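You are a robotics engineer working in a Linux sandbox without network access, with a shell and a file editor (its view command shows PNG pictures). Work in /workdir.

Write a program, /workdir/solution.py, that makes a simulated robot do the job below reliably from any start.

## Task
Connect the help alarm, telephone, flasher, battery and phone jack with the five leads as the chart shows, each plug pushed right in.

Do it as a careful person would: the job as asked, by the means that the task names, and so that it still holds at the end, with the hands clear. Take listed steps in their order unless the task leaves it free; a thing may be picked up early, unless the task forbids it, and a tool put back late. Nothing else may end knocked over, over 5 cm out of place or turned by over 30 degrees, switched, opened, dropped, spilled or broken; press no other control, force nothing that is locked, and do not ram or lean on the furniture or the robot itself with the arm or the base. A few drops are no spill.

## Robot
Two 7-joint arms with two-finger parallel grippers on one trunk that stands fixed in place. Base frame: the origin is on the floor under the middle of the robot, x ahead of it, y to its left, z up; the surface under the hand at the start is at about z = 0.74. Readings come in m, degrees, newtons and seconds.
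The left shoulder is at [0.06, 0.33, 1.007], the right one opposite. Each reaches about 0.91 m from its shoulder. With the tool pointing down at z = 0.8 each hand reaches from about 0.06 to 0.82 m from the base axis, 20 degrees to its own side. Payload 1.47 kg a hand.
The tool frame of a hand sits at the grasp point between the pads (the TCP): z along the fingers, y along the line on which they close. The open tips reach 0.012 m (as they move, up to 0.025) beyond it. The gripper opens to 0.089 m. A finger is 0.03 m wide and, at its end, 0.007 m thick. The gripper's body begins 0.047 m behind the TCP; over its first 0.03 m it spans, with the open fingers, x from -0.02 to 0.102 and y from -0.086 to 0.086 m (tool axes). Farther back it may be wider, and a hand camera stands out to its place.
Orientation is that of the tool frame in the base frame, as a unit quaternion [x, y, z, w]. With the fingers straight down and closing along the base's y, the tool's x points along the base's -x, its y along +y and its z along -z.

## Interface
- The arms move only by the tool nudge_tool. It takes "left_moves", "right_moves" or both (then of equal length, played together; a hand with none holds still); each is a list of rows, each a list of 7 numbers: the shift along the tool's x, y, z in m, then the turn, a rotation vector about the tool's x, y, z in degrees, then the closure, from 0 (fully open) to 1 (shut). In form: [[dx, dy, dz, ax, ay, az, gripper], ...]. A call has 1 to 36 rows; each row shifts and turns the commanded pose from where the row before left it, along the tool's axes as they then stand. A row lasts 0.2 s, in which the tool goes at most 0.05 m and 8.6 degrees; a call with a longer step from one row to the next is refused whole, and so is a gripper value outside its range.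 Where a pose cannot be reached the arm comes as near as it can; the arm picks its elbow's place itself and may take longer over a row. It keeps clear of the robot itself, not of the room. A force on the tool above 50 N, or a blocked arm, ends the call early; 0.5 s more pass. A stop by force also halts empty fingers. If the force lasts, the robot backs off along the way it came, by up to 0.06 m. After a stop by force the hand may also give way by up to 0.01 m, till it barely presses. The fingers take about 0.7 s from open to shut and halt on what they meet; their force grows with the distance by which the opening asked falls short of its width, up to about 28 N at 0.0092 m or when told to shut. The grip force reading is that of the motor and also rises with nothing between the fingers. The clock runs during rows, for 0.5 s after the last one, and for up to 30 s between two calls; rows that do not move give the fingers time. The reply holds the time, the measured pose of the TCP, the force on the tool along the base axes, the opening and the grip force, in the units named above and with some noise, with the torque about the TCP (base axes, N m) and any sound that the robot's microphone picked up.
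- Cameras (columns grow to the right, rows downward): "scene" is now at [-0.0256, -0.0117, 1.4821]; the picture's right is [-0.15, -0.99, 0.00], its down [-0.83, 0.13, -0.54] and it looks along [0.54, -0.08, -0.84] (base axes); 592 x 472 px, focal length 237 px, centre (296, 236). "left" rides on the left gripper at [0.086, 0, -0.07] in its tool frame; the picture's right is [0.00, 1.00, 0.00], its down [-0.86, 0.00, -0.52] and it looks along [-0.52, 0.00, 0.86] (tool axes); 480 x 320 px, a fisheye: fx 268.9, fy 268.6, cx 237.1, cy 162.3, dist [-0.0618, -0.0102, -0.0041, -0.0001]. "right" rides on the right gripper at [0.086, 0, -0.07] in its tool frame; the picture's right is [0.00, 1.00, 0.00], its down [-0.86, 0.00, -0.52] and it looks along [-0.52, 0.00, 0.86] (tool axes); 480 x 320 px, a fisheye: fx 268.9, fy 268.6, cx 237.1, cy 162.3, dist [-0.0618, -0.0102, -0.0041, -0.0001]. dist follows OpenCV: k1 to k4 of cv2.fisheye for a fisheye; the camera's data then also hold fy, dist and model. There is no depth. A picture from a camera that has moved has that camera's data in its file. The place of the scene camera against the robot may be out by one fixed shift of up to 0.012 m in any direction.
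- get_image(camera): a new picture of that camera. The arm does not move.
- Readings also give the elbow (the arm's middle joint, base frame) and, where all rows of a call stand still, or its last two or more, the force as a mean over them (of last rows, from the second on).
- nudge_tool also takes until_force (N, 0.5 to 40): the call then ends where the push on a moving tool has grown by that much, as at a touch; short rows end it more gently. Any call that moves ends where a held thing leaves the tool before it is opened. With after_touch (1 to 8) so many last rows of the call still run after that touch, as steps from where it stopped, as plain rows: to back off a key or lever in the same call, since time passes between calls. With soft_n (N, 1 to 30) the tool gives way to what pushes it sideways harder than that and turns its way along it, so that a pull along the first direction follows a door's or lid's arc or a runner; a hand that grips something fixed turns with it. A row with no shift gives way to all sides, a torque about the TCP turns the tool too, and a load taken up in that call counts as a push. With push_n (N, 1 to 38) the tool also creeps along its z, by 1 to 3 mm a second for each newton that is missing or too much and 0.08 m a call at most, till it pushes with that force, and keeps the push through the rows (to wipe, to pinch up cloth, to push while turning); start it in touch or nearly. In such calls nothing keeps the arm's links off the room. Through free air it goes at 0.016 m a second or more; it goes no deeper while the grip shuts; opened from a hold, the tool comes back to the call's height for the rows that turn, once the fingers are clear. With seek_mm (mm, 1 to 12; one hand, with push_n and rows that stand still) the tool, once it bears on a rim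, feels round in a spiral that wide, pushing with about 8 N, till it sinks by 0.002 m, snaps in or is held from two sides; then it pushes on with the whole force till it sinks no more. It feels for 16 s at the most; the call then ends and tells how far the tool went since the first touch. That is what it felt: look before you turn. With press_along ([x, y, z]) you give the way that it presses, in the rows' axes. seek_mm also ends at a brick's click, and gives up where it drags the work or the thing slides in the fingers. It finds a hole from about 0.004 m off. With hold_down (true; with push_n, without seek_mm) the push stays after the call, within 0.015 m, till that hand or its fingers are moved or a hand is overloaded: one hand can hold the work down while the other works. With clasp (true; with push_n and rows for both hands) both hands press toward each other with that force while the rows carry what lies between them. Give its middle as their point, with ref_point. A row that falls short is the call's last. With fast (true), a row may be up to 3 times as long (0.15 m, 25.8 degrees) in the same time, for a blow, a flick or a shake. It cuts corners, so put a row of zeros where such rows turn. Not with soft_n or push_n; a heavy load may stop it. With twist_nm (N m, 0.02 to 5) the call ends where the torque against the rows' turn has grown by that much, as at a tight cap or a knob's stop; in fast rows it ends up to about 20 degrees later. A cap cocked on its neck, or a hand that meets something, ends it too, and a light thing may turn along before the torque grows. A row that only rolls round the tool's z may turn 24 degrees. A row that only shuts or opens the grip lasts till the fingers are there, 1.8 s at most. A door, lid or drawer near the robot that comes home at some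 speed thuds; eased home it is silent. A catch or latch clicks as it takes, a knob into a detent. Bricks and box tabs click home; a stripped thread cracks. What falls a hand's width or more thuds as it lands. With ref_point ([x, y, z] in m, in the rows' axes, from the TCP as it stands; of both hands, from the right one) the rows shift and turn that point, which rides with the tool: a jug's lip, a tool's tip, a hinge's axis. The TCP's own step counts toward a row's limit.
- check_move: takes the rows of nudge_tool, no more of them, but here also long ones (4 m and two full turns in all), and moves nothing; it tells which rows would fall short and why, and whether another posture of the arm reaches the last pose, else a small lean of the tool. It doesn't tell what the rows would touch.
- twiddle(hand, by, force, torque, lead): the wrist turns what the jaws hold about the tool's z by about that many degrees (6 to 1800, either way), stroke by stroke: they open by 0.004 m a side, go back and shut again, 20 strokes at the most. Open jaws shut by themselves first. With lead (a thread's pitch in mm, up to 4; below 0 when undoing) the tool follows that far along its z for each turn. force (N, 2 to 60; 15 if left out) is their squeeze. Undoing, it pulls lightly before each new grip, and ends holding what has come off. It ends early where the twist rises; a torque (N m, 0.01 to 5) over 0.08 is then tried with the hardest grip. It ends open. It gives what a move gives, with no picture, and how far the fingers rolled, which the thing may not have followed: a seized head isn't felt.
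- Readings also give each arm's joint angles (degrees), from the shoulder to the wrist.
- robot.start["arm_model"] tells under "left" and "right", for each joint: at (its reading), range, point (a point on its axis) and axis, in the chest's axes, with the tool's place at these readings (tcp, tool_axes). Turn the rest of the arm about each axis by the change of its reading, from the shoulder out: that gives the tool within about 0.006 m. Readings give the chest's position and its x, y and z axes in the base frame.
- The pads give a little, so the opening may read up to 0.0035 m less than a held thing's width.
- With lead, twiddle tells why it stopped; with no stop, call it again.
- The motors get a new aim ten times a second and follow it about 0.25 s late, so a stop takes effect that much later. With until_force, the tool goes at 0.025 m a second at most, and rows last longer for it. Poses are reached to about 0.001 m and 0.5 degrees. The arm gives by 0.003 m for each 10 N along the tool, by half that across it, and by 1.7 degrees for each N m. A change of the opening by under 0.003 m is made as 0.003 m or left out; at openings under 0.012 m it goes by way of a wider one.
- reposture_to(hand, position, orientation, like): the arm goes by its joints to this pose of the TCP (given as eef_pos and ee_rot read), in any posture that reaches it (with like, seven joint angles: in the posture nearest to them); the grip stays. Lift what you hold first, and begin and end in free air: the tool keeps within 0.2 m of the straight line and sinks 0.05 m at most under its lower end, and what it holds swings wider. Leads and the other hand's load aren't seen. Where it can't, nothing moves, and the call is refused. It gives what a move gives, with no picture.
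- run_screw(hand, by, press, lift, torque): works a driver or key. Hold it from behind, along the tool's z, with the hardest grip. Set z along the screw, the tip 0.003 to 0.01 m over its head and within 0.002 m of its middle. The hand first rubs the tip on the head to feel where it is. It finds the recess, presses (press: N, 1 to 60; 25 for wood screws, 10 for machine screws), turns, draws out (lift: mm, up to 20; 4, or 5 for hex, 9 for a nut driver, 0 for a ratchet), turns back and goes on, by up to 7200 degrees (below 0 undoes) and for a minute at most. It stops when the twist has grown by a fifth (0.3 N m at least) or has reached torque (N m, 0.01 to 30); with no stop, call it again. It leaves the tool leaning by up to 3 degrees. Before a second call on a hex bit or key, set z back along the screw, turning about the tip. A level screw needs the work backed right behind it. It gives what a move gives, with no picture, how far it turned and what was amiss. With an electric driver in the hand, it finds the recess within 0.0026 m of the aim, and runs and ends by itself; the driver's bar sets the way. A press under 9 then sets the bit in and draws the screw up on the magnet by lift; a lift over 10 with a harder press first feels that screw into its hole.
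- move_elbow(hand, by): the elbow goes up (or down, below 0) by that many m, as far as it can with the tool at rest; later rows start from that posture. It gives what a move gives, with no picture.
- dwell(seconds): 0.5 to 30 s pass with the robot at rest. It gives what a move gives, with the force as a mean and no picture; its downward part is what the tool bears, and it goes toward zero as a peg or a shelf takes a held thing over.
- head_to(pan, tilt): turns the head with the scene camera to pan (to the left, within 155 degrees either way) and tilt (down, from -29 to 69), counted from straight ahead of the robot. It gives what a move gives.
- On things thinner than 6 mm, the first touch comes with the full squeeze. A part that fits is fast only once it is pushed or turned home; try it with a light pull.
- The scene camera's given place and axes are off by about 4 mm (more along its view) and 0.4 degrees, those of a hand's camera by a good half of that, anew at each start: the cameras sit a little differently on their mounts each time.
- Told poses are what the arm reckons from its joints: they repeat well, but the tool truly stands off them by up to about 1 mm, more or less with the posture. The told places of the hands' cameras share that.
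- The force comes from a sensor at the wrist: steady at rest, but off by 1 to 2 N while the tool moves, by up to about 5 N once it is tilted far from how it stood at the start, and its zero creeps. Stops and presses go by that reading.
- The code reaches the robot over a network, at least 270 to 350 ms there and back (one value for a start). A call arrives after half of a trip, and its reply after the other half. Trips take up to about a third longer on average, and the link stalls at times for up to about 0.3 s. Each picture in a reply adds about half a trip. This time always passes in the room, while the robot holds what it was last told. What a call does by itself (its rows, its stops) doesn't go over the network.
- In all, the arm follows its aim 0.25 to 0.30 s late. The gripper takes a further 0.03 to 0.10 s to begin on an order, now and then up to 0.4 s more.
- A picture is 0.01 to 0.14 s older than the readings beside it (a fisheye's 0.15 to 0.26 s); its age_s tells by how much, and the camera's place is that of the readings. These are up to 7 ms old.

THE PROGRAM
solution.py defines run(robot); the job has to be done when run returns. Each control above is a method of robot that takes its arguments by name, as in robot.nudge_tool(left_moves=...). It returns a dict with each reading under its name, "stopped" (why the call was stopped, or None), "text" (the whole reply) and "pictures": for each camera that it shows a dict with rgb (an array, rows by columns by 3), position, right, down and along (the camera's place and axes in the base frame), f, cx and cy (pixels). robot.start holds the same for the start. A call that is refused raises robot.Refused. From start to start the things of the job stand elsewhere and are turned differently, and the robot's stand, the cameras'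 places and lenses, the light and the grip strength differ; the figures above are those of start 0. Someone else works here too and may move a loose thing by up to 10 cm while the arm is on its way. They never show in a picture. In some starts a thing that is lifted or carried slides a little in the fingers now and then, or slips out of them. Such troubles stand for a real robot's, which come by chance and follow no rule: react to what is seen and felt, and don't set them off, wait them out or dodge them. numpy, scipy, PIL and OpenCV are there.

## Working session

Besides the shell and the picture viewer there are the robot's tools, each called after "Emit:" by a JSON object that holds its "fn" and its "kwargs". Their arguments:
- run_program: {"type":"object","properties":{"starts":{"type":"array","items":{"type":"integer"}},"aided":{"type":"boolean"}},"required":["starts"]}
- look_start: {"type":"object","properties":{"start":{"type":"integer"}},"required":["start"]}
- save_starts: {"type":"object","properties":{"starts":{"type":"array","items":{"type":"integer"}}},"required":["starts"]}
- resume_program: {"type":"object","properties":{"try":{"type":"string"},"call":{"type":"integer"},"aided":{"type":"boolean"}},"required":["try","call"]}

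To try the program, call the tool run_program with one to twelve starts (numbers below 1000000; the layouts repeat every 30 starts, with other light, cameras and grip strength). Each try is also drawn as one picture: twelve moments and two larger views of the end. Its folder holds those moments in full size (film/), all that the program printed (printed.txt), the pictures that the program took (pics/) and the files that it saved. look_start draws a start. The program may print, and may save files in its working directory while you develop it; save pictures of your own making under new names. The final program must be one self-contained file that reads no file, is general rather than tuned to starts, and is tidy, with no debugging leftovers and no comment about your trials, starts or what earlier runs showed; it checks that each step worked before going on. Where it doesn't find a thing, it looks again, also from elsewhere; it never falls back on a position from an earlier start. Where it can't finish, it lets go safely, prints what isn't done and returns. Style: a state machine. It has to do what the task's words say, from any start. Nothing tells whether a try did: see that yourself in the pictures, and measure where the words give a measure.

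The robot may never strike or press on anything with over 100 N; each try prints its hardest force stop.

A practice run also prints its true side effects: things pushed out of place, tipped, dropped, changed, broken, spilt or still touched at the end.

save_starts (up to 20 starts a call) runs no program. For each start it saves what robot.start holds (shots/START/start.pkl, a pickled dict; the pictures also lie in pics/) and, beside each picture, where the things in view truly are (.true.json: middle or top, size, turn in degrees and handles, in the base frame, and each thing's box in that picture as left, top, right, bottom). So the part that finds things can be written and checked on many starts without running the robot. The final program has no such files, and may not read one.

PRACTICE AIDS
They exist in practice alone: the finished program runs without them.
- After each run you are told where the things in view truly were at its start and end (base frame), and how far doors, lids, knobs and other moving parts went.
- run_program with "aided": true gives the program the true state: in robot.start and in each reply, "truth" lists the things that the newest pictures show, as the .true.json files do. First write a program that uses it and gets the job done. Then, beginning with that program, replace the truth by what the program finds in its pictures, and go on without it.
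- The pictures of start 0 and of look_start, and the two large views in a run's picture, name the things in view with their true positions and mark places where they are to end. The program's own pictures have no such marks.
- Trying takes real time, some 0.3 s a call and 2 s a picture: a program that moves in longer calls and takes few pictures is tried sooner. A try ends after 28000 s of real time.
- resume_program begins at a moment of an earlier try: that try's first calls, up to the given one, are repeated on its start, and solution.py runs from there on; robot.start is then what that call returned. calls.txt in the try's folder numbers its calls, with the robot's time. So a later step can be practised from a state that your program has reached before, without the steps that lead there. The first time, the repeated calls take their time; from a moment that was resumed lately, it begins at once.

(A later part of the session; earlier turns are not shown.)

```bash
cd /workdir && wc -l src/*.py && cat src/a_head.py && cat src/b_vision.py
```

```text
  145 src/a_head.py
  444 src/b_vision.py
  269 src/c_arm.py
   89 src/d_geo.py
  565 src/e_job.py
   53 src/z_debug.py
 1565 total
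"""Wire up the help station: five leads, ten plugs, each pushed right into its socket.

All poses are in the robot's base frame, in metres; angles are in degrees. A flat pose is
(x, y, yaw), where yaw is the way in which a plug points or is pushed into a device's face.
"""
from collections import Counter, namedtuple
from contextlib import suppress
from copy import copy
from dataclasses import dataclass
from enum import Enum, auto

import cv2
import numpy as np
from scipy.spatial.transform import Rotation

# --------------------------------------------------------------------------- the things

TABLE = 0.740
PLUG_AXIS = 0.0065      # height of a lying plug's axis over the table
SOCKET_AXIS = 0.036     # height of every socket over the table
BODY = 0.026            # length of a plug's body

Kind = namedtuple("Kind", "width nose hole keyed")
FLAT = Kind(width=0.015, nose=0.0125, hole=(0.013, 0.009), keyed=True)
PIN = Kind(width=0.013, nose=0.014, hole=(0.004, 0.004), keyed=False)
BARREL = Kind(width=0.013, nose=0.010, hole=(0.006, 0.006), keyed=False)

FIXED = np.inf

# Friction is the push (N) that a device takes before it slides.
# Lettering is given by its width, foot and head; a mark on a device's top by its shade, its
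# stretch forward and to the left of the face's middle, and its height.
Socket = namedtuple("Socket", "side kind label")
Device = namedtuple("Device", "shade width depth height peak foot friction title labels mark sockets")
DEVICES = {
    "help alarm": Device(
        "pale", 0.216, 0.13, 0.081, 0.089, 0.005, 8.0, (0.081, 0.068, 0.0765), (0.0505, 0.059),
        ("red", (0.046, 0.084), (-0.060, -0.024), 0.089),
        {"LINE": Socket(0.078, FLAT, 0.025), "PHONE": Socket(0.026, FLAT, 0.038),
         "BELL": Socket(-0.026, PIN, 0.029), "POWER": Socket(-0.078, BARREL, 0.038)}),
    "battery": Device(
        "charcoal", 0.114, 0.16, 0.087, 0.087, 0.006, 27.0, (0.057, 0.0725, 0.082), (0.051, 0.059),
        ("pale", (0.060, 0.098), (-0.034, 0.034), 0.087),
        {"12 V": Socket(0.028, BARREL, 0.022), "5 V": Socket(-0.028, BARREL, 0.016)}),
    "flasher": Device(
        "pale", 0.116, 0.09, 0.080, 0.145, 0.002, FIXED, (0.054, 0.066, 0.0745), (0.049, 0.057),
        ("orange", (0.030, 0.060), (-0.015, 0.015), 0.112),
        {"BELL": Socket(0.028, PIN, 0.029), "POWER": Socket(-0.028, BARREL, 0.038)}),
    "telephone": Device(
        "pale", 0.146, 0.15, 0.081, 0.109, 0.0055, 7.5, (0.074, 0.0665, 0.075), (0.0505, 0.059),
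        ("keys", (0.045, 0.105), (-0.050, 0.006), 0.085),
        {"LINE": Socket(0.0, FLAT, 0.025)}),
    "phone jack": Device(
        "pale", 0.057, 0.05, 0.080, 0.080, 0.0025, FIXED, (0.049, 0.068, 0.0735), (0.049, 0.0575),
        ("wood", (0.062, 0.075), (-0.020, 0.020), 0.080),
        {"LINE": Socket(0.0, FLAT, 0.025)}),
}

# The chart: the two sockets that each lead joins. In this order the cords that are in place
# hang least over the plugs that still lie on the table.
CHART = {
    "black": (("battery", "5 V"), ("flasher", "POWER")),
    "red": (("help alarm", "POWER"), ("battery", "12 V")),
    "blue": (("help alarm", "PHONE"), ("telephone", "LINE")),
    "grey": (("help alarm", "LINE"), ("phone jack", "LINE")),
    "yellow": (("help alarm", "BELL"), ("flasher", "BELL")),
}

# Shades are told by brightness, warmth and greenness against the table's wood (log ratios).
# Each rule names one of these, a value that is not yet the shade and one that plainly is.
BRIGHT, WARM, GREEN = range(3)
SHADES = {
    "red": [(GREEN, -0.17, -0.42), (WARM, -0.60, -0.30)],
    "yellow": [(GREEN, 0.13, 0.37)],
    "blue": [(WARM, -0.75, -1.20)],
    "grey": [(WARM, -0.25, -0.55), (WARM, -1.25, -0.95), (BRIGHT, -0.15, 0.20)],
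    "black": [(WARM, -0.15, -0.45), (WARM, -1.20, -0.90), (BRIGHT, 0.00, -0.30)],
    "orange": [(WARM, 0.25, 0.55), (GREEN, -0.25, -0.10), (GREEN, 0.35, 0.20)],
    "pale": [(WARM, -0.12, -0.28), (BRIGHT, -0.45, -0.10)],
    "charcoal": [(BRIGHT, -0.45, -0.80)],
}
# Warmth and greenness of each lead's plugs, for telling how much of a pixel a plug covers.
TINTS = {"red": (0.50, -0.54), "yellow": (0.64, 0.42), "blue": (-1.55, -0.12),
         "grey": (-0.66, -0.07), "black": (-0.56, -0.08)}

UP = np.array([0.0, 0.0, 1.0])


def kind_of(colour):
    device, label = CHART[colour][0]
    return DEVICES[device].sockets[label].kind


def socket_of(end):
    return DEVICES[end[0]].sockets[end[1]]


def friction_at(end):
    """The push on a socket that its device takes; away from the middle it turns before it slides."""
    device = DEVICES[end[0]]
    return device.friction * (1 - 1.15 * abs(socket_of(end).side) / device.width)


def ahead(yaw):
    return np.array([np.cos(np.radians(yaw)), np.sin(np.radians(yaw)), 0.0])


def leftward(yaw):
    return ahead(yaw + 90)


def wrap(angle):
    return (angle + 180) % 360 - 180


def place(poses, points):
    """Base coordinates of points (forward, left, height over the table) of things at flat poses."""
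    poses, points = np.asarray(poses, float)[..., None, :], np.atleast_2d(points)
    cos, sin = np.cos(np.radians(poses[..., 2])), np.sin(np.radians(poses[..., 2]))
    x = poses[..., 0] + cos * points[:, 0] - sin * points[:, 1]
    y = poses[..., 1] + sin * points[:, 0] + cos * points[:, 1]
    return np.stack([x, y, np.broadcast_to(TABLE + points[:, 2], x.shape)], -1)


def spot(pose, forward=0.0, left=0.0, height=0.0):
    return place(pose, (forward, left, height))[0]


def local(pose, points):
    """Forward and left coordinates of points as seen from a flat pose."""
    offset = np.asarray(points)[..., :2] - np.asarray(pose)[:2]
    return offset @ np.array([ahead(pose[2])[:2], leftward(pose[2])[:2]]).T


def lattice(*axes):
    return np.stack(np.meshgrid(*axes, indexing="ij"), -1).reshape(-1, len(axes)).astype(float)


def span(low, high, step):
    return np.linspace(low, high, max(2, int(round(abs(high - low) / step)) + 1))


def ramp(values, low, high):
    return np.clip((values - low) / (high - low), 0, 1)


# --------------------------------------------------------------------------- seeing

CAMERA_PLACE = np.array([0.0853, 0.0001, -0.0711])
CAMERA_AXES = np.array([[0, -0.8561, -0.5168], [1, 0, 0], [0, -0.5168, 0.8561]])

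# Outline of an open finger in the tool frame (mm): ends of each edge, and a point inside it.
FINGER_EDGES = [
    ((10.9, 44.4, 9.7), (-10.5, 44.4, 9.6), 8), ((-14.0, 44.4, 5.0), (-14.0, 44.4, -20.8), 10),
    ((15, 53.0, -11.4), (15, 53.1, -25.6), 7), ((15, 52.1, 5.9), (15, 52.1, -3.3), 4),
    ((15, 47.0, 9.9), (15, 49.5, 9.7), 3), ((15, 63.2, -43.0), (15, 67.3, -47.2), 4),
    ((15, 56.5, -30.9), (15, 58.5, -31.2), 3),
]
FINGER_MIDDLE = (6, 44.4, -8)
LINK_MIDDLE = (15, 56, -44)


def fisheye(picture, rays):
    """Pixels at which a hand camera sees rays given in its own axes."""
    radius = np.hypot(rays[..., 0], rays[..., 1]) + 1e-9
    angle = np.minimum(np.arctan2(radius, rays[..., 2]), 1.35)
    square = angle * angle
    k1, k2, k3, k4 = picture["dist"]
    scale = angle * (1 + square * (k1 + square * (k2 + square * (k3 + square * k4)))) / radius
    return np.stack([picture["cx"] + picture["f"] * scale * rays[..., 0],
                     picture["cy"] + picture["fy"] * scale * rays[..., 1]], -1)


def sample(image, pixels):
    """Values of a float image at an array (rows, columns, 2) of pixels; zero outside it."""
    pixels = pixels.astype(np.float32)
    return np.vstack([cv2.remap(image, pixels[i:i + 20000], None, cv2.INTER_LINEAR)
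                      for i in range(0, len(pixels), 20000)])


def blur(image, sigma):
    return cv2.GaussianBlur(image.astype(np.float32), (0, 0), sigma)


def camera_mount(picture):
    """Where the camera truly sits in the tool frame, from the outline of the open fingers."""
    def pixels(points):
        return fisheye(picture, (points - CAMERA_PLACE) @ CAMERA_AXES)

    points, normals = [], []
    for start, end, count in FINGER_EDGES:
        for mirror in np.array([[1e-3, 1e-3, 1e-3], [1e-3, -1e-3, 1e-3]]):
            edge = np.linspace(start, end, count) * mirror
            along = pixels(edge[-1]) - pixels(edge[0])
            normal = along[::-1] * [1, -1] / np.linalg.norm(along)
            inside = pixels(mirror * (LINK_MIDDLE if start[2] < -30 else FINGER_MIDDLE))
            points.append(edge)
            normals += [normal * np.sign((pixels(edge).mean(0) - inside) @ normal)] * count
    points, normals = np.vstack(points), np.array(normals)
    grey = blur(np.sqrt(picture["rgb"].mean(2)), 1.0)
    best = np.zeros(4)      # the camera's shift, and how far blur has swollen the outline
    for step, reach in ((1e-3, 11), (4e-4, 2), (1.5e-4, 2), (5e-5, 2)):
        steps = np.arange(-reach, reach + 1) * step
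        tries = best + lattice(steps, steps, steps, steps * 1000 if reach == 2 else [0])
        outline = pixels(points - tries[:, None, :3]) + normals * tries[:, None, 3:]
        contrast = sample(grey, outline + 1.5 * normals) - sample(grey, outline - 1.5 * normals)
        scores = np.tanh(contrast / 4).mean(1)
        best = tries[scores.argmax()]
    return CAMERA_PLACE + best[:3], scores.max()


def finger_reach(opening):
    """How far the finger tips stand beyond the TCP."""
    return np.interp(opening, [0.03, 0.053, 0.072, 0.089], [0.025, 0.022, 0.018, 0.012])


class View:
    """A hand camera's picture with its true place, turned into maps that patterns are read from."""

    def __init__(self, picture, tcp, mount, opening):
        self.picture = picture
        self.axes = np.array([picture["right"], picture["down"], picture["along"]], float).T
        tool = self.axes @ CAMERA_AXES.T
        self.position = tcp + tool @ mount
        rows, columns = np.indices(picture["rgb"].shape[:2])
        self.seen = (np.hypot(columns - picture["cx"], rows - picture["cy"]) < 243).astype(np.float32)
        tip, half = finger_reach(opening), opening / 2
        for side in (-1, 1):
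            pad = lattice([-0.016, 0.016], [half - 0.0005, half + 0.010], [tip - 0.04, tip])
            link = np.vstack([lattice([-0.016, 0.016], [half + 0.001, half + 0.020], [tip - 0.039]),
                              lattice([-0.016, 0.020], [0.008 + half / 2, 0.050 + half / 1.5], [-0.047])])
            for part in (pad, link):
                self.hide(tcp + (part * [1, side, 1]) @ tool.T)
        self.tone = self.against_wood()
        self.maps = {}

    def against_wood(self):
        """Brightness, warmth and greenness of each pixel against those of the wood near it."""
        red, green, blue = np.log(blur(self.picture["rgb"], 0.7) + 4).transpose(2, 0, 1)
        tone = np.dstack([(red + green + blue) / 3, red - blue, green - (red + blue) / 2])
        wood = np.array([4.3, 0.73, 0.08])
        for reach in ((1.2, 0.28, 0.09), (0.8, 0.15, 0.06), (0.8, 0.15, 0.06)):
            bare = (np.abs(tone - wood) < reach).all(2) & (self.seen > 0)
            if bare.any():
                wood = np.median(tone[bare], 0)
        near = (blur(tone * bare[..., None], 18) + 0.03 * wood) / (blur(bare, 18) + 0.03)[..., None]
        return (tone - near).astype(np.float32)

    def project(self, points):
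        return fisheye(self.picture, (points - self.position) @ self.axes)

    def sharpness(self, points):
        """1 for points near the camera and the picture's middle, falling to 0 where small things blur."""
        radius = np.linalg.norm(self.project(points) - (self.picture["cx"], self.picture["cy"]), axis=-1)
        return ramp(radius, 215, 130) * ramp(np.linalg.norm(points - self.position, axis=-1), 0.55, 0.33)

    def hide(self, corners):
        """Leave out what the convex body with these corners covers."""
        ends = np.array([(a, b) for a in corners for b in corners])
        edges = np.linspace(ends[:, 0], ends[:, 1], 7).reshape(-1, 3)
        if (((edges - self.position) @ self.axes)[:, 2] > 0).any():
            cv2.fillConvexPoly(self.seen, cv2.convexHull(np.round(self.project(edges)).astype(np.int32)), 0)

    def without(self, colours):
        """The same view with the cords of some colours painted over by what lies beside them."""
        cords = blur(np.max([self.map(colour) for colour in colours], 0) > 0.4, 1.0) > 0.15
        painted = copy(self)
        beside = blur(self.tone * ~cords[..., None], 2.2) / (blur(~cords, 2.2) + 1e-3)[..., None]
        painted.tone, painted.maps = np.where(cords[..., None], beside, self.tone), {"not wood": self.map("not wood")}
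        return painted

    def map(self, name):
        """For each pixel, how well (0 to 1) it answers to the name."""
        if name not in self.maps:
            self.maps[name] = self.make_map(name).astype(np.float32)
        return self.maps[name]

    def make_map(self, name):
        if name.startswith("not "):
            return 1 - self.map(name[4:])
        if name in SHADES:
            return np.prod([ramp(self.tone[..., part], *limits) for part, *limits in SHADES[name]], 0)
        if name == "wood":
            bright, warm, green = self.tone.transpose(2, 0, 1)
            tint = np.maximum(np.hypot(warm, 1.5 * green), -warm - 0.4 * bright)
            return ramp(tint, 0.38, 0.12) * ramp(bright, -1.0, -0.55)
        if name.endswith(" tint"):
            full = np.array(TINTS[name[:-5]]) * (1, 1.5)
            tint = self.tone[..., 1:] * (1, 1.5)
            share = tint @ full / (full @ full)
            return ramp(share, 0.15, 0.85) * ramp(np.linalg.norm(tint - share[..., None] * full, axis=2), 0.6, 0.3)
        if name == "keys":
            return ramp(blur(self.map("dark print"), 5), 0.08, 0.25) * self.map("not wood")
        grey = blur(self.picture["rgb"].mean(2), 0.7)
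        disc = cv2.getStructuringElement(cv2.MORPH_ELLIPSE, (19, 19))
        if name == "dark print":
            ground = cv2.morphologyEx(grey, cv2.MORPH_CLOSE, disc)
            return ramp((ground - grey) / (ground + 10), 0.04, 0.6)
        ground = cv2.morphologyEx(grey, cv2.MORPH_OPEN, disc)
        return ramp((grey - ground) / (ground + 25), 0.06, 0.8)

    def read(self, name, points):
        """The map's values at rows of points, and how far each point is in sight."""
        pixels = self.project(points)
        seen = sample(self.seen, pixels)
        return sample(self.map(name), pixels) * seen, seen

    def score(self, pattern, poses, needed=0.7):
        """How well a pattern fits at each pose; a part of it that is mostly out of sight counts less."""
        total = 0
        for name, points, weight in pattern:
            values, seen = self.read(name, place(poses, points))
            total = total + weight * values.sum(1) / np.maximum(seen.sum(1), needed * len(points))
        return total

    def refine(self, pattern, pose, levels, needed=0.7):
        """Climb to the best fit near a pose; each level gives a shift, a turn and their multiples."""
        for shift, turn, count in levels:
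            steps = np.arange(-count, count + 1)
            moves = lattice(steps * shift, steps * shift, np.unique(steps * turn))
            poses = np.column_stack([place(pose, moves)[:, :2], pose[2] + moves[:, 2]])
            scores = self.score(pattern, poses, needed)
            pose = poses[scores.argmax()]
        return pose, scores.max()


# --------------------------------------------------------------------------- finding devices

def on_face(sides, heights):
    return lattice([0], sides, heights)


def oval(side, width, height, square):
    """Points on an outline round a socket's middle."""
    angles = np.radians(np.arange(0, 360, 22.5))
    rim = np.column_stack([np.cos(angles), np.sin(angles)])
    if square:
        rim /= np.abs(rim).max(1, keepdims=True)
    rim = rim * (width / 2, height / 2) + (side, SOCKET_AXIS)
    return np.column_stack([np.zeros(len(rim)), rim])


def socket_pattern(device, sockets, weight):
    """Dark holes in a light face, or light rings on a dark one."""
    def outlines(*margins):
        return np.vstack([oval(s.side, s.kind.hole[0] + 2 * m, s.kind.hole[1] + 2 * m, s.kind.keyed)
                          for s in sockets for m in margins])

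    if device.shade == "charcoal":
        return [("light print", outlines(0.0006), 2 * weight),
                ("light print", outlines(-0.002, 0.003), -2 * weight)]
    return [("dark print", outlines(-0.0007), weight), ("dark print", outlines(0.0012), -weight)]


def face_pattern(device, margin, taken=()):
    """A device's front: its colour over the wood, its lettering and its free sockets."""
    ink = "light print" if device.shade == "charcoal" else "dark print"
    half = device.width / 2 - margin - 0.002
    sides = span(-half, half, device.width / 24)
    words = [(0.0, *device.title)] + [(s.side, s.label, *device.labels) for s in device.sockets.values()]
    letters, borders = [], []
    for side, width, foot, head in words:
        across = span(side - width / 2 + 0.001, side + width / 2 - 0.001, 0.002 + margin / 2)
        upright = span(foot + 0.001, head - 0.001, 0.003)
        letters.append(on_face(across, upright))
        borders += [on_face(across, [foot - 0.003]), on_face(across[::2], [head + 0.003]),
                    on_face([side - width / 2 - 0.003, side + width / 2 + 0.003], np.repeat(upright, 2))]
    pattern = [("wood", on_face(sides, [device.foot - margin]), 0.5),
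               ("not wood", on_face(sides, [device.foot + margin]), 0.5),
               (ink, np.vstack(letters), 1.5), (ink, np.vstack(borders), -1.5)]
    free = [socket for label, socket in device.sockets.items() if label not in taken]
    return pattern + (socket_pattern(device, free, 1.0) if free else [])


def block_pattern(device):
    """A face of the right shade and width that stands on the wood, with the device's mark on top."""
    half = device.width / 2
    sides = np.linspace(-half + 0.006, half - 0.006, 8)
    shade, forward, left, height = device.mark
    return [("wood", on_face(sides, [-0.012]), 0.5),
            (device.shade, on_face(sides, [0.014, 0.026, 0.063]), 1.0),
            ("wood", on_face([-half - 0.011, half + 0.011], [0.0, 0.008]), 0.3),
            (shade, lattice(np.linspace(*forward, 3), np.linspace(*left, 4), [height]), 0.7)]


def box(pose, forward, left, height):
    return place(pose, lattice(forward, left, height))


def device_box(name, pose, margin=0.0):
    device = DEVICES[name]
    half = device.width / 2 + margin + (0.018 if device.friction == FIXED else 0)
    return box(pose, [-margin, device.depth], [-half, half], [0, device.height])


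def fit_face(view, name, pose, taken=(), needed=0.7):
    """The exact pose of a face that is known to within a centimetre, and the fit's score."""
    device = DEVICES[name]
    pose, _ = view.refine(face_pattern(device, 0.005, taken), pose, [(0.003, 2.5, 4), (0.0015, 1.2, 2)], needed)
    return view.refine(face_pattern(device, 0.002, taken), pose,
                       [(0.0008, 0.6, 3), (0.0003, 0.3, 2), (0.00012, 0.12, 2)], needed)


def rated_face(view, name, pose, taken=()):
    """Like fit_face, with a score for the whole device (about 3 or more if it is plainly there)."""
    device = DEVICES[name]
    pose, score = fit_face(view, name, pose, taken)
    no_holes = 0.4 if len(taken) == len(device.sockets) else 0.0
    return pose, 0.7 * score + no_holes + view.score(block_pattern(device), pose[None])[0]


def find_face(view, name, taken=()):
    """Search a whole view for a device's face; gives its pose and its score."""
    device = DEVICES[name]
    cells = lattice(span(0.30, 0.95, 0.006), span(-0.70, 0.70, 0.007), [0])
    scores = view.score([("wood", on_face([-0.01, 0.01], [-0.012]), 0.5),
                         (device.shade, on_face([-0.012, 0.012], [0.014, 0.026]), 0.5)], cells)
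    cells = cells[np.argsort(-scores)[:2000]]
    poses = (cells[:, None] + lattice([0], [0], span(-56, 56, 7))).reshape(-1, 3)
    scores = view.score(block_pattern(device), poses)
    finds = []
    for _ in range(3):
        guess = poses[scores.argmax()]
        scores[np.linalg.norm(poses[:, :2] - guess[:2], axis=1) < 0.015] = -1
        finds.append(rated_face(view, name, guess, taken))
    return max(finds, key=lambda find: find[1])


def row_of(faces):
    """The middle of the row of devices, whose ends are fixed to the table."""
    left, right = faces["phone jack"], faces["flasher"]
    return np.array([*(left + right)[:2] / 2, np.degrees(np.arctan2(right[0] - left[0], left[1] - right[1]))])


def sight_socket(view, name, label, face, taken):
    """A face's pose from close by, set sideways by the one hole; the score is that of the hole."""
    device = DEVICES[name]
    pattern = face_pattern(device, 0.002, taken) + socket_pattern(device, [device.sockets[label]], 1.0)
    face, _ = view.refine(pattern, face, [(0.001, 0, 7), (0.0003, 0, 2), (0.00012, 0, 2)], 0.35)
    moves = lattice(span(-0.002, 0.002, 0.0002), span(-0.002, 0.002, 0.0001), [0])
    poses = np.column_stack([place(face, moves)[:, :2], np.full(len(moves), face[2])])
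    scores = view.score(socket_pattern(device, [device.sockets[label]], 1.0), poses, 0.5)
    best = moves[scores >= scores.max() - 0.1 * abs(scores.max())].mean(0)
    note("hole", best * 1000)
    return np.array([*spot(face, 0, best[1])[:2], face[2]]), scores.max()


# --------------------------------------------------------------------------- finding plugs

def on_plug(forward, left):
    return lattice(forward, left, [PLUG_AXIS])


def plug_pattern(colour):
    """A thick stretch of the lead's colour with the thin boot and cord on one end only."""
    other = "not " + colour
    cord = lattice(span(-0.044, -0.026, 0.003), [0], [0.004])
    beyond = span(0.020, 0.030, 0.005) + (0.011 if colour == "grey" else 0)
    return [(colour, on_plug(span(-0.011, 0.011, 0.0037), [-0.004, 0, 0.004]), 0.30),
            (colour, on_plug([-0.021, -0.017], [0]), 0.08),
            ("not wood", cord, 0.14),
            (other, on_plug(span(-0.010, 0.010, 0.005), [-0.013, 0.013]), 0.18),
            (other, on_plug([-0.030, -0.025, -0.020], [-0.0075, 0.0075]), 0.12),
            (other, on_plug(beyond, [-0.003, 0, 0.003]), 0.10),
            ("wood", on_plug([-0.03, 0, 0.03], [-0.022, 0.022]), 0.08)]


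def outline_pattern(colour, view, pose):
    """Points just inside and just outside the outline that a plug's body shows in this view."""
    kind = kind_of(colour)
    slope = np.abs(local(pose, view.position)) / (view.position[2] - TABLE - PLUG_AXIS)
    end = BODY / 2 + PLUG_AXIS * slope[0] * (1 if kind.keyed else 0.6)
    half = kind.width / 2 + PLUG_AXIS * slope[1] if kind.keyed else PLUG_AXIS * np.hypot(1, slope[1])

    def ring(margin):
        points = [on_plug(span(-0.011, 0.011, 0.002), [-half - margin, half + margin]),
                  on_plug([-end - margin] * 3, [-0.0055, 0.0055]),
                  on_plug(span(-0.024, -0.018, 0.002), [-0.003 - margin, 0.003 + margin])]
        if colour != "grey":
            points.append(on_plug([end + margin], span(-0.005, 0.005, 0.002)))
        return np.vstack(points)

    return [(f"{colour} tint", ring(-0.001), 0.5), (f"not {colour} tint", ring(0.001), 0.5)]


def plug_score(view, colour, pose):
    """From 0 to 1: how surely a plug of this colour lies at the pose."""
    def share(name, forward, left):
        return view.score([(name, on_plug(forward, left), 1.0)], pose[None], 0.8)[0]

    body = span(-0.010, 0.010, 0.002)
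    thick = min(share(colour, body, [-0.0035, 0, 0.0035]) + 0.1, share(f"{colour} tint", body, [-0.0045, 0.0045]))
    corded = share("not wood", span(-0.034, -0.024, 0.002), [0])
    on_table = min(share("wood", span(-0.04, 0.01, 0.01), side * span(0.018, 0.04, 0.007)) for side in (-1, 1))
    gates = ramp(thick, 0.4, 0.75) * ramp(corded, 0.1, 0.5) * ramp(on_table, 0.1, 0.4)
    return gates * view.score(plug_pattern(colour), pose[None], 0.9)[0]


def find_plugs(view, colour):
    """Poses of the plugs of a colour that lie in a view, each with its score, the best first."""
    xs, ys = span(0.15, 0.90, 0.003), span(-0.70, 0.70, 0.003)
    cells = lattice(xs, ys, [TABLE + PLUG_AXIS]).reshape(len(xs), len(ys), 3)
    thick = blur(view.read(colour, cells)[0], 1.3) * ramp(blur(view.read("wood", cells)[0], 6), 0.1, 0.4)
    thick *= view.sharpness(cells) > 0
    found = []
    for _ in range(7):
        row, column = np.unravel_index(thick.argmax(), thick.shape)
        if thick[row, column] < 0.4:
            break
        cv2.circle(thick, (int(column), int(row)), 5, 0, -1)
        steps = span(-0.012, 0.012, 0.003)
        poses = lattice(xs[row] + steps, ys[column] + steps, np.arange(-180, 180, 12))
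        pose = poses[view.score(plug_pattern(colour), poses, 0.9).argmax()]
        pose, _ = view.refine(outline_pattern(colour, view, pose), pose,
                              [(0.0012, 3, 3), (0.0005, 1.2, 2), (0.0002, 0.5, 2)])
        found.append((pose, plug_score(view, colour, pose) * (0.8 + 0.2 * view.sharpness(spot(pose)))))
    return apart(found)


def apart(found):
    """The best of each group of finds (pose, score, ...) that are the same plug."""
    kept = []
    for find in sorted(found, key=lambda find: -find[1]):
        if all((np.abs(local(other[0], find[0])) > (0.03, 0.009)).any() for other in kept):
            kept.append(find)
    return kept


def spot_plugs(view, colour, hanging):
    """Like find_plugs, but also finds those over which the cords of other leads hang."""
    found = find_plugs(view, colour)
    if hanging:
        found += [(pose, 0.92 * score) for pose, score in find_plugs(view.without(hanging), colour)]
    return apart(found)


def along_cord(view, colour, plug, back):
    """The pose at which a plug would lie if its cord ran straight from a place so far behind it."""
    bends = lattice(span(-0.3, 0.3, 0.03), span(-24, 24, 2), span(-400, 400, 200))
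    run = span(0, 0.064, 0.002)
    turns = bends[:, :1] + bends[:, 1:2] * run + bends[:, 2:] * run * run / 2
    curves = np.stack([-0.021 - 0.002 * np.cos(turns).cumsum(1), 0.002 * np.sin(turns).cumsum(1), 0.004 + 0 * turns], -1)
    points = place(plug, curves.reshape(-1, 3)).reshape(curves.shape)
    values = view.read(f"{colour} tint", points)[0] + 0.3 * view.read("not wood", points)[0]
    cord = points[(values.mean(1) - 0.02 * np.abs(turns).mean(1)).argmax()]
    middle = int((back - 0.023) / 0.002)
    way = cord[middle - 6] - cord[middle + 6]
    yaw = np.degrees(np.arctan2(way[1], way[0]))
    return np.array([*(cord[middle] + back * ahead(yaw))[:2], yaw])


def bareness(views, poses):
    """For each pose, the share of plain wood where a plug and the fingers would be, in the best view."""
    zone = lattice(span(-0.050, 0.034, 0.003), span(-0.030, 0.030, 0.003), [0.002, 0.028])
    return np.max([view.read("wood", place(poses, zone))[0].mean(1)
                   * ramp(view.sharpness(place(poses, (0, 0, 0))[:, 0]), 0.1, 0.4) for view in views], 0)


def clutter(view, plug, grip, hanging):
    """How much lies under the fingers of a grip, and how much of other leads' cords hangs in their way."""
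    front = BODY / 2 - SET_BACK + grip.along
    outer = grip.opening / 2 + 0.008
    sides = span(0.0105 if front > -BODY / 2 else 0.0055, outer, 0.001)
    under = lattice(span(front - 0.031, front + 0.001, 0.001), np.r_[-sides, sides], [0.003])
    over = lattice(span(front - 0.031, front + 0.003, 0.001), span(-outer, outer, 0.001), [0.008, 0.020, 0.032])
    return float((view.read("not wood", place(plug[None], under))[0] > 0.6).mean()
                 + sum((view.read(colour, place(plug[None], over))[0] > 0.6).mean() for colour in hanging))


def held_profile(view, plug):
    """How sharply the picture changes along a held plug, given by points on its axis and beside it."""
    light = sample(np.log(blur(view.picture["rgb"], 0.7) + 10), view.project(plug))
    return np.tanh(np.linalg.norm(np.gradient(light, axis=0), axis=2) / 0.08)


def slide(before, after):
    """By how many steps the second of two profiles is shifted, and how much better it fits so."""
    reach = 16
    shifts = np.arange(-reach, reach + 1)
    fits = np.array([np.corrcoef(before[reach:-reach].ravel(), np.roll(after, -shift, 0)[reach:-reach].ravel())[0, 1]
                     for shift in shifts])
    return shifts[fits.argmax()], fits.max() - fits[reach]


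def filled(views, face, socket):
    """From 0 to 1: how plainly a plug's boot and cord stick out of a socket; 1 if no view shows the place."""
    points = place(face[None], lattice(span(-0.046, -0.036, 0.002), socket.side + span(-0.008, 0.008, 0.001), [SOCKET_AXIS]))
    reads = [view.read("not wood", points) for view in views if view.sharpness(points).min() > 0.3]
    return max((values.reshape(6, -1).max(1).mean() for values, seen in reads if seen.min() > 0.9), default=1.0)
```

```bash
cd /workdir && cat src/c_arm.py src/d_geo.py
```

```text
# --------------------------------------------------------------------------- the arms

Pose = namedtuple("Pose", "position axes")

FULL_OPENING = 0.089
ENTRY = 0.97            # height of the TCP at which an arm may change its posture
OVER = 0.92             # height of the TCP at which a hand passes over everything on the table
MOST_STRAIN = 0.030     # how far a pressing hand may lag behind its aim
ELBOW_IN = 0.11         # an elbow stays this far from the middle
ELBOW_OUT = {1: 0.41, -1: 0.52}     # and this near to it; there is a wall on the left
JOINT_ROOM = np.array([10, 10, 10, 5, 10, 10, 13])      # degrees kept from each joint's limits
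ELBOW_UP_JOINTS = np.radians([0, -15, 0, 135, 0, 45, 0])


class Setback(Exception):
    """A step did not work out; the job goes on from a fresh look at the table."""


def tool_pose(position, yaw, pitch):
    """Fingers down and tipped forward by the pitch, with the camera behind them looking ahead."""
    axes = Rotation.from_euler("ZY", [yaw, 180 - pitch], degrees=True).as_matrix()
    return Pose(np.array(position, float), axes)


def shifted(pose, shift):
    return Pose(pose.position + shift, pose.axes)


def at_height(pose, height):
    return shifted(pose, UP * (height - pose.position[2]))


def trace(poses, shift, turn):
    """The poses after the first along straight stretches, at most a shift and a turn apart."""
    steps = []
    for start, end in zip(poses, poses[1:]):
        way = end.position - start.position
        spin = Rotation.from_matrix(end.axes @ start.axes.T).as_rotvec()
        count = int(np.ceil(max(np.linalg.norm(way) / shift, np.degrees(np.linalg.norm(spin)) / turn, 1e-6)))
        steps += [Pose(start.position + way * part, Rotation.from_rotvec(spin * part).as_matrix() @ start.axes)
                  for part in np.arange(1, count + 1) / count]
    return steps


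class Chain:
    """An arm's kinematics, for many postures at once (rows of joint angles in radians)."""

    def __init__(self, model, chest, side):
        self.zero, self.limits = np.radians(model["at"]), np.radians(model["range"])
        self.points, self.tcp = np.array(model["point"]) + chest, np.array(model["tcp"]) + chest
        self.axes = np.array(model["axis"]) / np.linalg.norm(model["axis"], axis=1, keepdims=True)
        self.tool, self.side = np.array(model["tool_axes"]).T, side

    def forward(self, joints):
        """The tool's position and axes, the Jacobian and the elbow."""
        turn, shift = np.tile(np.eye(3), (len(joints), 1, 1)), np.zeros((len(joints), 3))
        points, axes = [], []
        for point, axis, angles in zip(self.points, self.axes, (joints - self.zero).T):
            points.append(turn @ point + shift)
            axes.append(turn @ axis)
            turn = turn @ Rotation.from_rotvec(angles[:, None] * axis).as_matrix()
            shift = points[-1] - turn @ point
        position = turn @ self.tcp + shift
        jacobian = np.stack([np.hstack([np.cross(a, position - p), a]) for a, p in zip(axes, points)], -1)
        return position, turn @ self.tool, jacobian, points[3]

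    def solve(self, joints, pose, rounds=2):
        """The nearest postures that reach a pose, as the arm itself would come to them."""
        for _ in range(rounds):
            position, axes, jacobian, _ = self.forward(joints)
            spin = Rotation.from_matrix(pose.axes @ axes.transpose(0, 2, 1)).as_rotvec()
            error = np.hstack([pose.position - position, spin])[..., None]
            across = jacobian.transpose(0, 2, 1)
            change = (across @ np.linalg.solve(jacobian @ across + 2e-5 * np.eye(6), error))[..., 0]
            joints = joints + change / np.maximum(1, np.abs(change).max(1, keepdims=True) / 0.4)
        return joints

    def postures(self, pose):
        """Postures that reach a pose, in order from the elbow swung one way to the other."""
        reach = pose.position - self.points[0]
        joints = ELBOW_UP_JOINTS[None] - np.arctan2(reach[1], reach[0]) * np.eye(7)[0]
        position, axes, _, _ = self.forward(joints)
        joints[0, 6] -= Rotation.from_matrix(axes[0].T @ pose.axes).as_rotvec()[2]
        for step in trace([Pose(position[0], self.forward(joints)[1][0]), pose], 0.06, 15):
            joints = self.solve(joints, step)
        found, joints, way = [joints[0]], np.repeat(joints, 2, 0), np.outer([1, -1], np.eye(7)[0])
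        for _ in range(20):
            free = np.linalg.svd(self.forward(joints)[2])[2][:, -1]
            way = free * np.sign((free * way).sum(1, keepdims=True))
            joints = self.solve(joints + 0.16 * way, pose)
            found = [joints[0], *found, joints[1]]
        return np.array(found)

    def follow(self, joints, route):
        """The joint angles passed on a route from each posture, and whether the arm can go that way."""
        passed, able = [], np.ones(len(joints), bool)
        for pose in [route[0]] + trace(route, 0.04, 12):
            joints = self.solve(joints, pose)
            position, _, _, elbow = self.forward(joints)
            out, hand_out = self.side * elbow[:, 1], self.side * pose.position[1]
            able &= (np.linalg.norm(position - pose.position, axis=1) < 0.001) & (elbow[:, 2] > 1.02) \
                & (ELBOW_IN < out) & (out < max(ELBOW_OUT[self.side], hand_out - 0.12))
            passed.append(joints)
        return np.array(passed), able

    def room(self, passed):
        """How many degrees each joint keeps from its limits."""
        return np.degrees(np.minimum(passed - self.limits[:, 0], self.limits[:, 1] - passed).min(0))

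    def plan(self, route):
        """The posture in which to begin a route so that no joint nears a limit, and its cost."""
        passed, able = self.follow(self.postures(route[-1]), route[::-1])
        able[1:-1] &= able[:-2] & able[2:]
        passed[..., 6] -= 2 * np.pi * np.round((passed[..., 6].min(0) + passed[..., 6].max(0)) / (4 * np.pi))
        room = self.room(passed)
        cost = 3 * (ramp(room, 30, 0) ** 2).sum(1) + np.abs(np.linspace(-1, 1, len(able)))
        cost[~able | (room < JOINT_ROOM).any(1)] = np.inf
        return passed[-1, cost.argmin()], cost.min()


class Rig:
    """The robot, with the newest readings that it gave and whether it has heard a plug snap in."""

    def __init__(self, robot):
        self.robot, self.readings, self.snapped = robot, robot.start, False
        self.left, self.right = Arm(self, "left"), Arm(self, "right")
        self.arms = (self.left, self.right)

    def call(self, control, **arguments):
        try:
            reply = getattr(self.robot, control)(**arguments)
        except self.robot.Refused as refusal:
            raise Setback(f"{control} was refused: {refusal}") from refusal
        if "left_eef_pos" in reply:
            self.readings = reply
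        self.snapped |= "snap" in str(reply.get("heard", ""))
        return reply

    def play(self, rows, **options):
        """Run rows for one or both arms, in as many calls as they take, or until one is stopped."""
        length = max(len(own) for own in rows.values())
        rows = {arm: own + [arm.still()] * (length - len(own)) for arm, own in rows.items()}
        for first in range(0, length, 36):
            reply = self.call("nudge_tool", **options,
                              **{f"{arm.name}_moves": own[first:first + 36] for arm, own in rows.items()})
            if reply["stopped"]:
                break
        return reply

    def in_turn(self):
        """The arms in the order in which they can go back to their own sides."""
        return sorted(self.arms, key=lambda arm: arm.side * arm.pose.position[1])

    def other(self, arm):
        return self.right if arm is self.left else self.left


class Arm:
    """One arm with its gripper and camera."""

    def __init__(self, rig, name):
        self.rig, self.name, self.side = rig, name, 1 if name == "left" else -1
        self.chain = Chain(rig.readings["arm_model"][name], np.array(rig.readings["chest position"]), self.side)
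        self.closure, self.strain = 0.0, np.zeros(3)
        self.mount, self.mount_score = CAMERA_PLACE, 0.0

    def reading(self, key):
        return np.array(self.rig.readings[f"{self.name}_{key}"], float)

    @property
    def pose(self):
        return Pose(self.reading("eef_pos"), Rotation.from_quat(self.reading("ee_rot")).as_matrix())

    @property
    def opening(self):
        return float(self.reading("width"))

    @property
    def force(self):
        return self.reading("mean force" if f"{self.name}_mean force" in self.rig.readings else "contact_force")

    def still(self):
        return [0.0] * 6 + [self.closure]

    def rows(self, waypoints, step=0.04):
        poses = [self.pose] + trace([self.pose, *waypoints], step, 8)
        return [[*map(float, a.axes.T @ (b.position - a.position)),
                 *map(float, Rotation.from_matrix(a.axes.T @ b.axes).as_rotvec(degrees=True)), self.closure]
                for a, b in zip(poses, poses[1:])]

    def move(self, *waypoints, step=0.04, **options):
        """Go through the waypoints and come to rest, or stop early on the way."""
        return self.rig.play({self: self.rows(waypoints, step) + [self.still()] * 2}, **options)

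    def go(self, *waypoints, step=0.04, **options):
        """Like move, but the last waypoint has to be reached."""
        reply = self.move(*waypoints, step=step, **options)
        self.confirm(waypoints[-1], reply)

    def confirm(self, pose, reply):
        askew = Rotation.from_matrix(self.pose.axes.T @ pose.axes).magnitude()
        if reply["stopped"] or np.linalg.norm(self.pose.position - pose.position) > 0.006 or askew > 0.05:
            raise Setback(f"the {self.name} hand did not get where it was sent ({reply['stopped']})")

    def nudge(self, shift, step=0.04, **options):
        return self.move(shifted(self.pose, shift), step=step, **options)

    def press(self, shift, step=0.004):
        """Shift the hand's aim against something; says whether the arm has strength to spare."""
        before = self.pose.position
        stopped = self.nudge(shift, step=step)["stopped"]
        self.strain = np.zeros(3) if stopped else self.strain + shift - (self.pose.position - before)
        return not stopped and np.linalg.norm(self.strain) < MOST_STRAIN

    def relax(self):
        if self.strain.any():
            self.nudge(-self.strain, step=0.008)
            self.strain = np.zeros(3)

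    def give(self, force):
        """Roughly how far the hand yields to a force; it does so most by a swing about the shoulder."""
        out = (self.pose.position - self.chain.points[0]) * (1, 1, 0)
        soft = 0.57 * out / np.linalg.norm(out) + 0.82 * UP
        return 0.00025 * force + 0.0008 * soft * (soft @ force)

    def aim_fingers(self, opening):
        """Ask for an opening; the fingers go there during the next move."""
        self.closure = float(np.clip(1 - opening / FULL_OPENING, 0, 1))

    def set_fingers(self, opening):
        self.aim_fingers(opening)
        self.rig.play({self: [self.still()] * 3})

    def can_follow(self, route):
        """Whether the arm can go along a route from its present posture."""
        passed, able = self.chain.follow(np.radians(self.reading("joint angles"))[None], [self.pose, *route])
        return able[0] and (self.chain.room(passed) > JOINT_ROOM - 3).all()

    def rise(self):
        """Go up clear of the table, and a little towards the shoulder if the arm is stretched."""
        if self.pose.position[2] < ENTRY - 0.015:
            reach = (self.pose.position - self.chain.points[0]) * (1, 1, 0)
            back = reach * min(0, 0.62 / np.linalg.norm(reach) - 1)
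            self.move(at_height(self.pose, max(self.pose.position[2], OVER - 0.03)),
                      at_height(shifted(self.pose, back), ENTRY))

    def enter(self, pose, joints):
        """Rise, then take up a pose in a planned posture."""
        self.rise()
        reply = self.rig.call("reposture_to", hand=self.name, position=pose.position.tolist(),
                              orientation=Rotation.from_matrix(pose.axes).as_quat().tolist(),
                              like=np.degrees(joints).tolist())
        self.confirm(pose, reply)

    def retire(self):
        """Go back in front of the arm's own shoulder, if there is a way."""
        pose = tool_pose((0.38, self.side * 0.27, ENTRY + 0.06), 0, 0)
        with suppress(Setback):
            self.enter(pose, self.chain.plan([pose])[0])

    def look(self, calibrate=False):
        picture = self.rig.call("get_image", camera=self.name)["pictures"][self.name]
        if calibrate and self.opening > FULL_OPENING - 0.001:
            mount, score = camera_mount(picture)
            if score > self.mount_score:
                self.mount, self.mount_score = mount, score
        return View(picture, self.pose.position, self.mount, self.opening)


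# --------------------------------------------------------------------------- ways and grasps

FINGER_HALF = 0.015     # half a finger's width
TIP = 0.025             # how far the tips of nearly shut fingers stand beyond the TCP
SET_BACK = 0.004        # the fingers' front edge is this far behind the plug's shoulder
LOOK_RISE = 0.075       # a plug is looked at from this far over its grasp
CARRY_HEIGHT = 0.060    # of a carried plug's axis over the table
STAND_OFF = 0.032       # from a held plug's shoulder to the face, when the socket is sighted

# How a plug is taken: the hand's pitch, how far forward of the usual place on the plug,
# how high the finger tips stay over the table, and the opening with which they come down.
Grip = namedtuple("Grip", "pitch along gap opening")
FIRM_GRIPS = [Grip(pitch, 0.0, 0.001, 0.031) for pitch in (7, 2, 13)]
# These only serve to draw a plug out from among cords: by its boot, body or nose, or by its cord.
LIGHT_GRIPS = [Grip(0, -0.025, 0.0035, 0.018), Grip(0, 0.002, 0.0048, 0.025), Grip(0, 0.019, 0.0048, 0.025)]
CORD_GRIPS = [Grip(0, -0.040, 0.0008, 0.016), Grip(0, -0.058, 0.0008, 0.016)]

# Corners of the fingers, the gripper's body, the camera and the wrist in the tool frame.
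HAND = np.vstack([lattice([-0.015, 0.015], [-0.026, 0.026], [TIP, -0.01]),
                  lattice([-0.020, 0.040], [-0.065, 0, 0.065], [-0.047]),
                  lattice([0.070, 0.102], [-0.030, 0.030], [-0.047]),
                  lattice([-0.040], [-0.025, 0.025], [-0.10])])


def holding(shoulder, yaw, grip):
    """The hand's pose when the shoulder of the plug that it holds is at a point."""
    cos, sin = np.cos(np.radians(grip.pitch)), np.sin(np.radians(grip.pitch))
    forward = FINGER_HALF * cos + TIP * sin + SET_BACK - grip.along
    down = TIP * cos + FINGER_HALF * sin + grip.gap - PLUG_AXIS
    return tool_pose(shoulder - forward * ahead(yaw) + down * UP, yaw, grip.pitch)


def grasp_pose(plug, grip):
    return holding(spot(plug, BODY / 2, 0, PLUG_AXIS), plug[2], grip)


def socket_pose(face, socket, grip, gap):
    return holding(spot(face, -gap, socket.side, SOCKET_AXIS), face[2], grip)


def held_points(pose, grip):
    """Rows of points across a held plug, in half millimetres from its cord to its nose."""
    level = holding(np.zeros(3), 0, grip)
    points = lattice(span(-0.048, 0.020, 0.0005), span(-0.006, 0.006, 0.001), [0]).reshape(-1, 13, 3)
    return pose.position + (points - level.position) @ level.axes @ pose.axes.T


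def nose_reach(colour, grip):
    """How far a held plug's nose stands ahead of the fingers."""
    return max(0.0, SET_BACK - grip.along + kind_of(colour).nose)


def clear_of_devices(poses, faces, nose=0.0, margin=0.006):
    """Whether the hand, with a plug's nose ahead of its fingers, keeps off the devices at all poses."""
    corners = np.vstack([HAND, [-FINGER_HALF - nose, 0, TIP]])
    points = np.vstack([pose.position + corners @ pose.axes.T for pose in poses])
    heights = points[:, 2] - TABLE
    for name, face in faces.items():
        device = DEVICES[name]
        forward, left = local(face, points).T
        within = (np.abs(left) < device.width / 2 + margin) & (forward < device.depth + margin)
        if (within & (forward > -margin) & (heights < device.height + margin)).any() or \
                (within & (forward > 0.015 - margin) & (heights < device.peak + margin)).any():
            return False
    return True


def carry_route(start, end, faces, nose):
    """Waypoints that lift a plug, take it across clear of the devices and end at a pose."""
    height = TABLE + CARRY_HEIGHT + TIP - PLUG_AXIS
    lifted, over = at_height(start, height), at_height(end, height)
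    back = -ahead(np.mean([face[2] for face in faces.values()]))
    for detour in (0.0, 0.025, 0.05, 0.09, 0.14):
        route = [lifted, shifted(lifted, back * detour), shifted(over, back * detour), over]
        if clear_of_devices(trace(route, 0.012, 8)[2:-1] or [over], faces, nose):
            return [lifted, over, end] if detour == 0 else route + [end]
    return None


def press_routes(face, device, socket):
    """Ways for the left hand's shut fingers down onto a device's top, leaning away from the right hand."""
    point = spot(face, device.depth / 2 + 0.022, min(socket.side + 0.097, 0.062, device.width / 2 - 0.022), device.height)
    for lean in (28, 40, 52):
        for turn in (-68, -58):
            pose = tool_pose(point, face[2] + turn + 180, -lean)
            pose = shifted(pose, -pose.axes @ (-FINGER_HALF, 0, TIP))
            over = shifted(pose, 0.05 * UP)
            yield [at_height(shifted(over, -0.09 * ahead(face[2] + turn)), ENTRY), over, pose]
```

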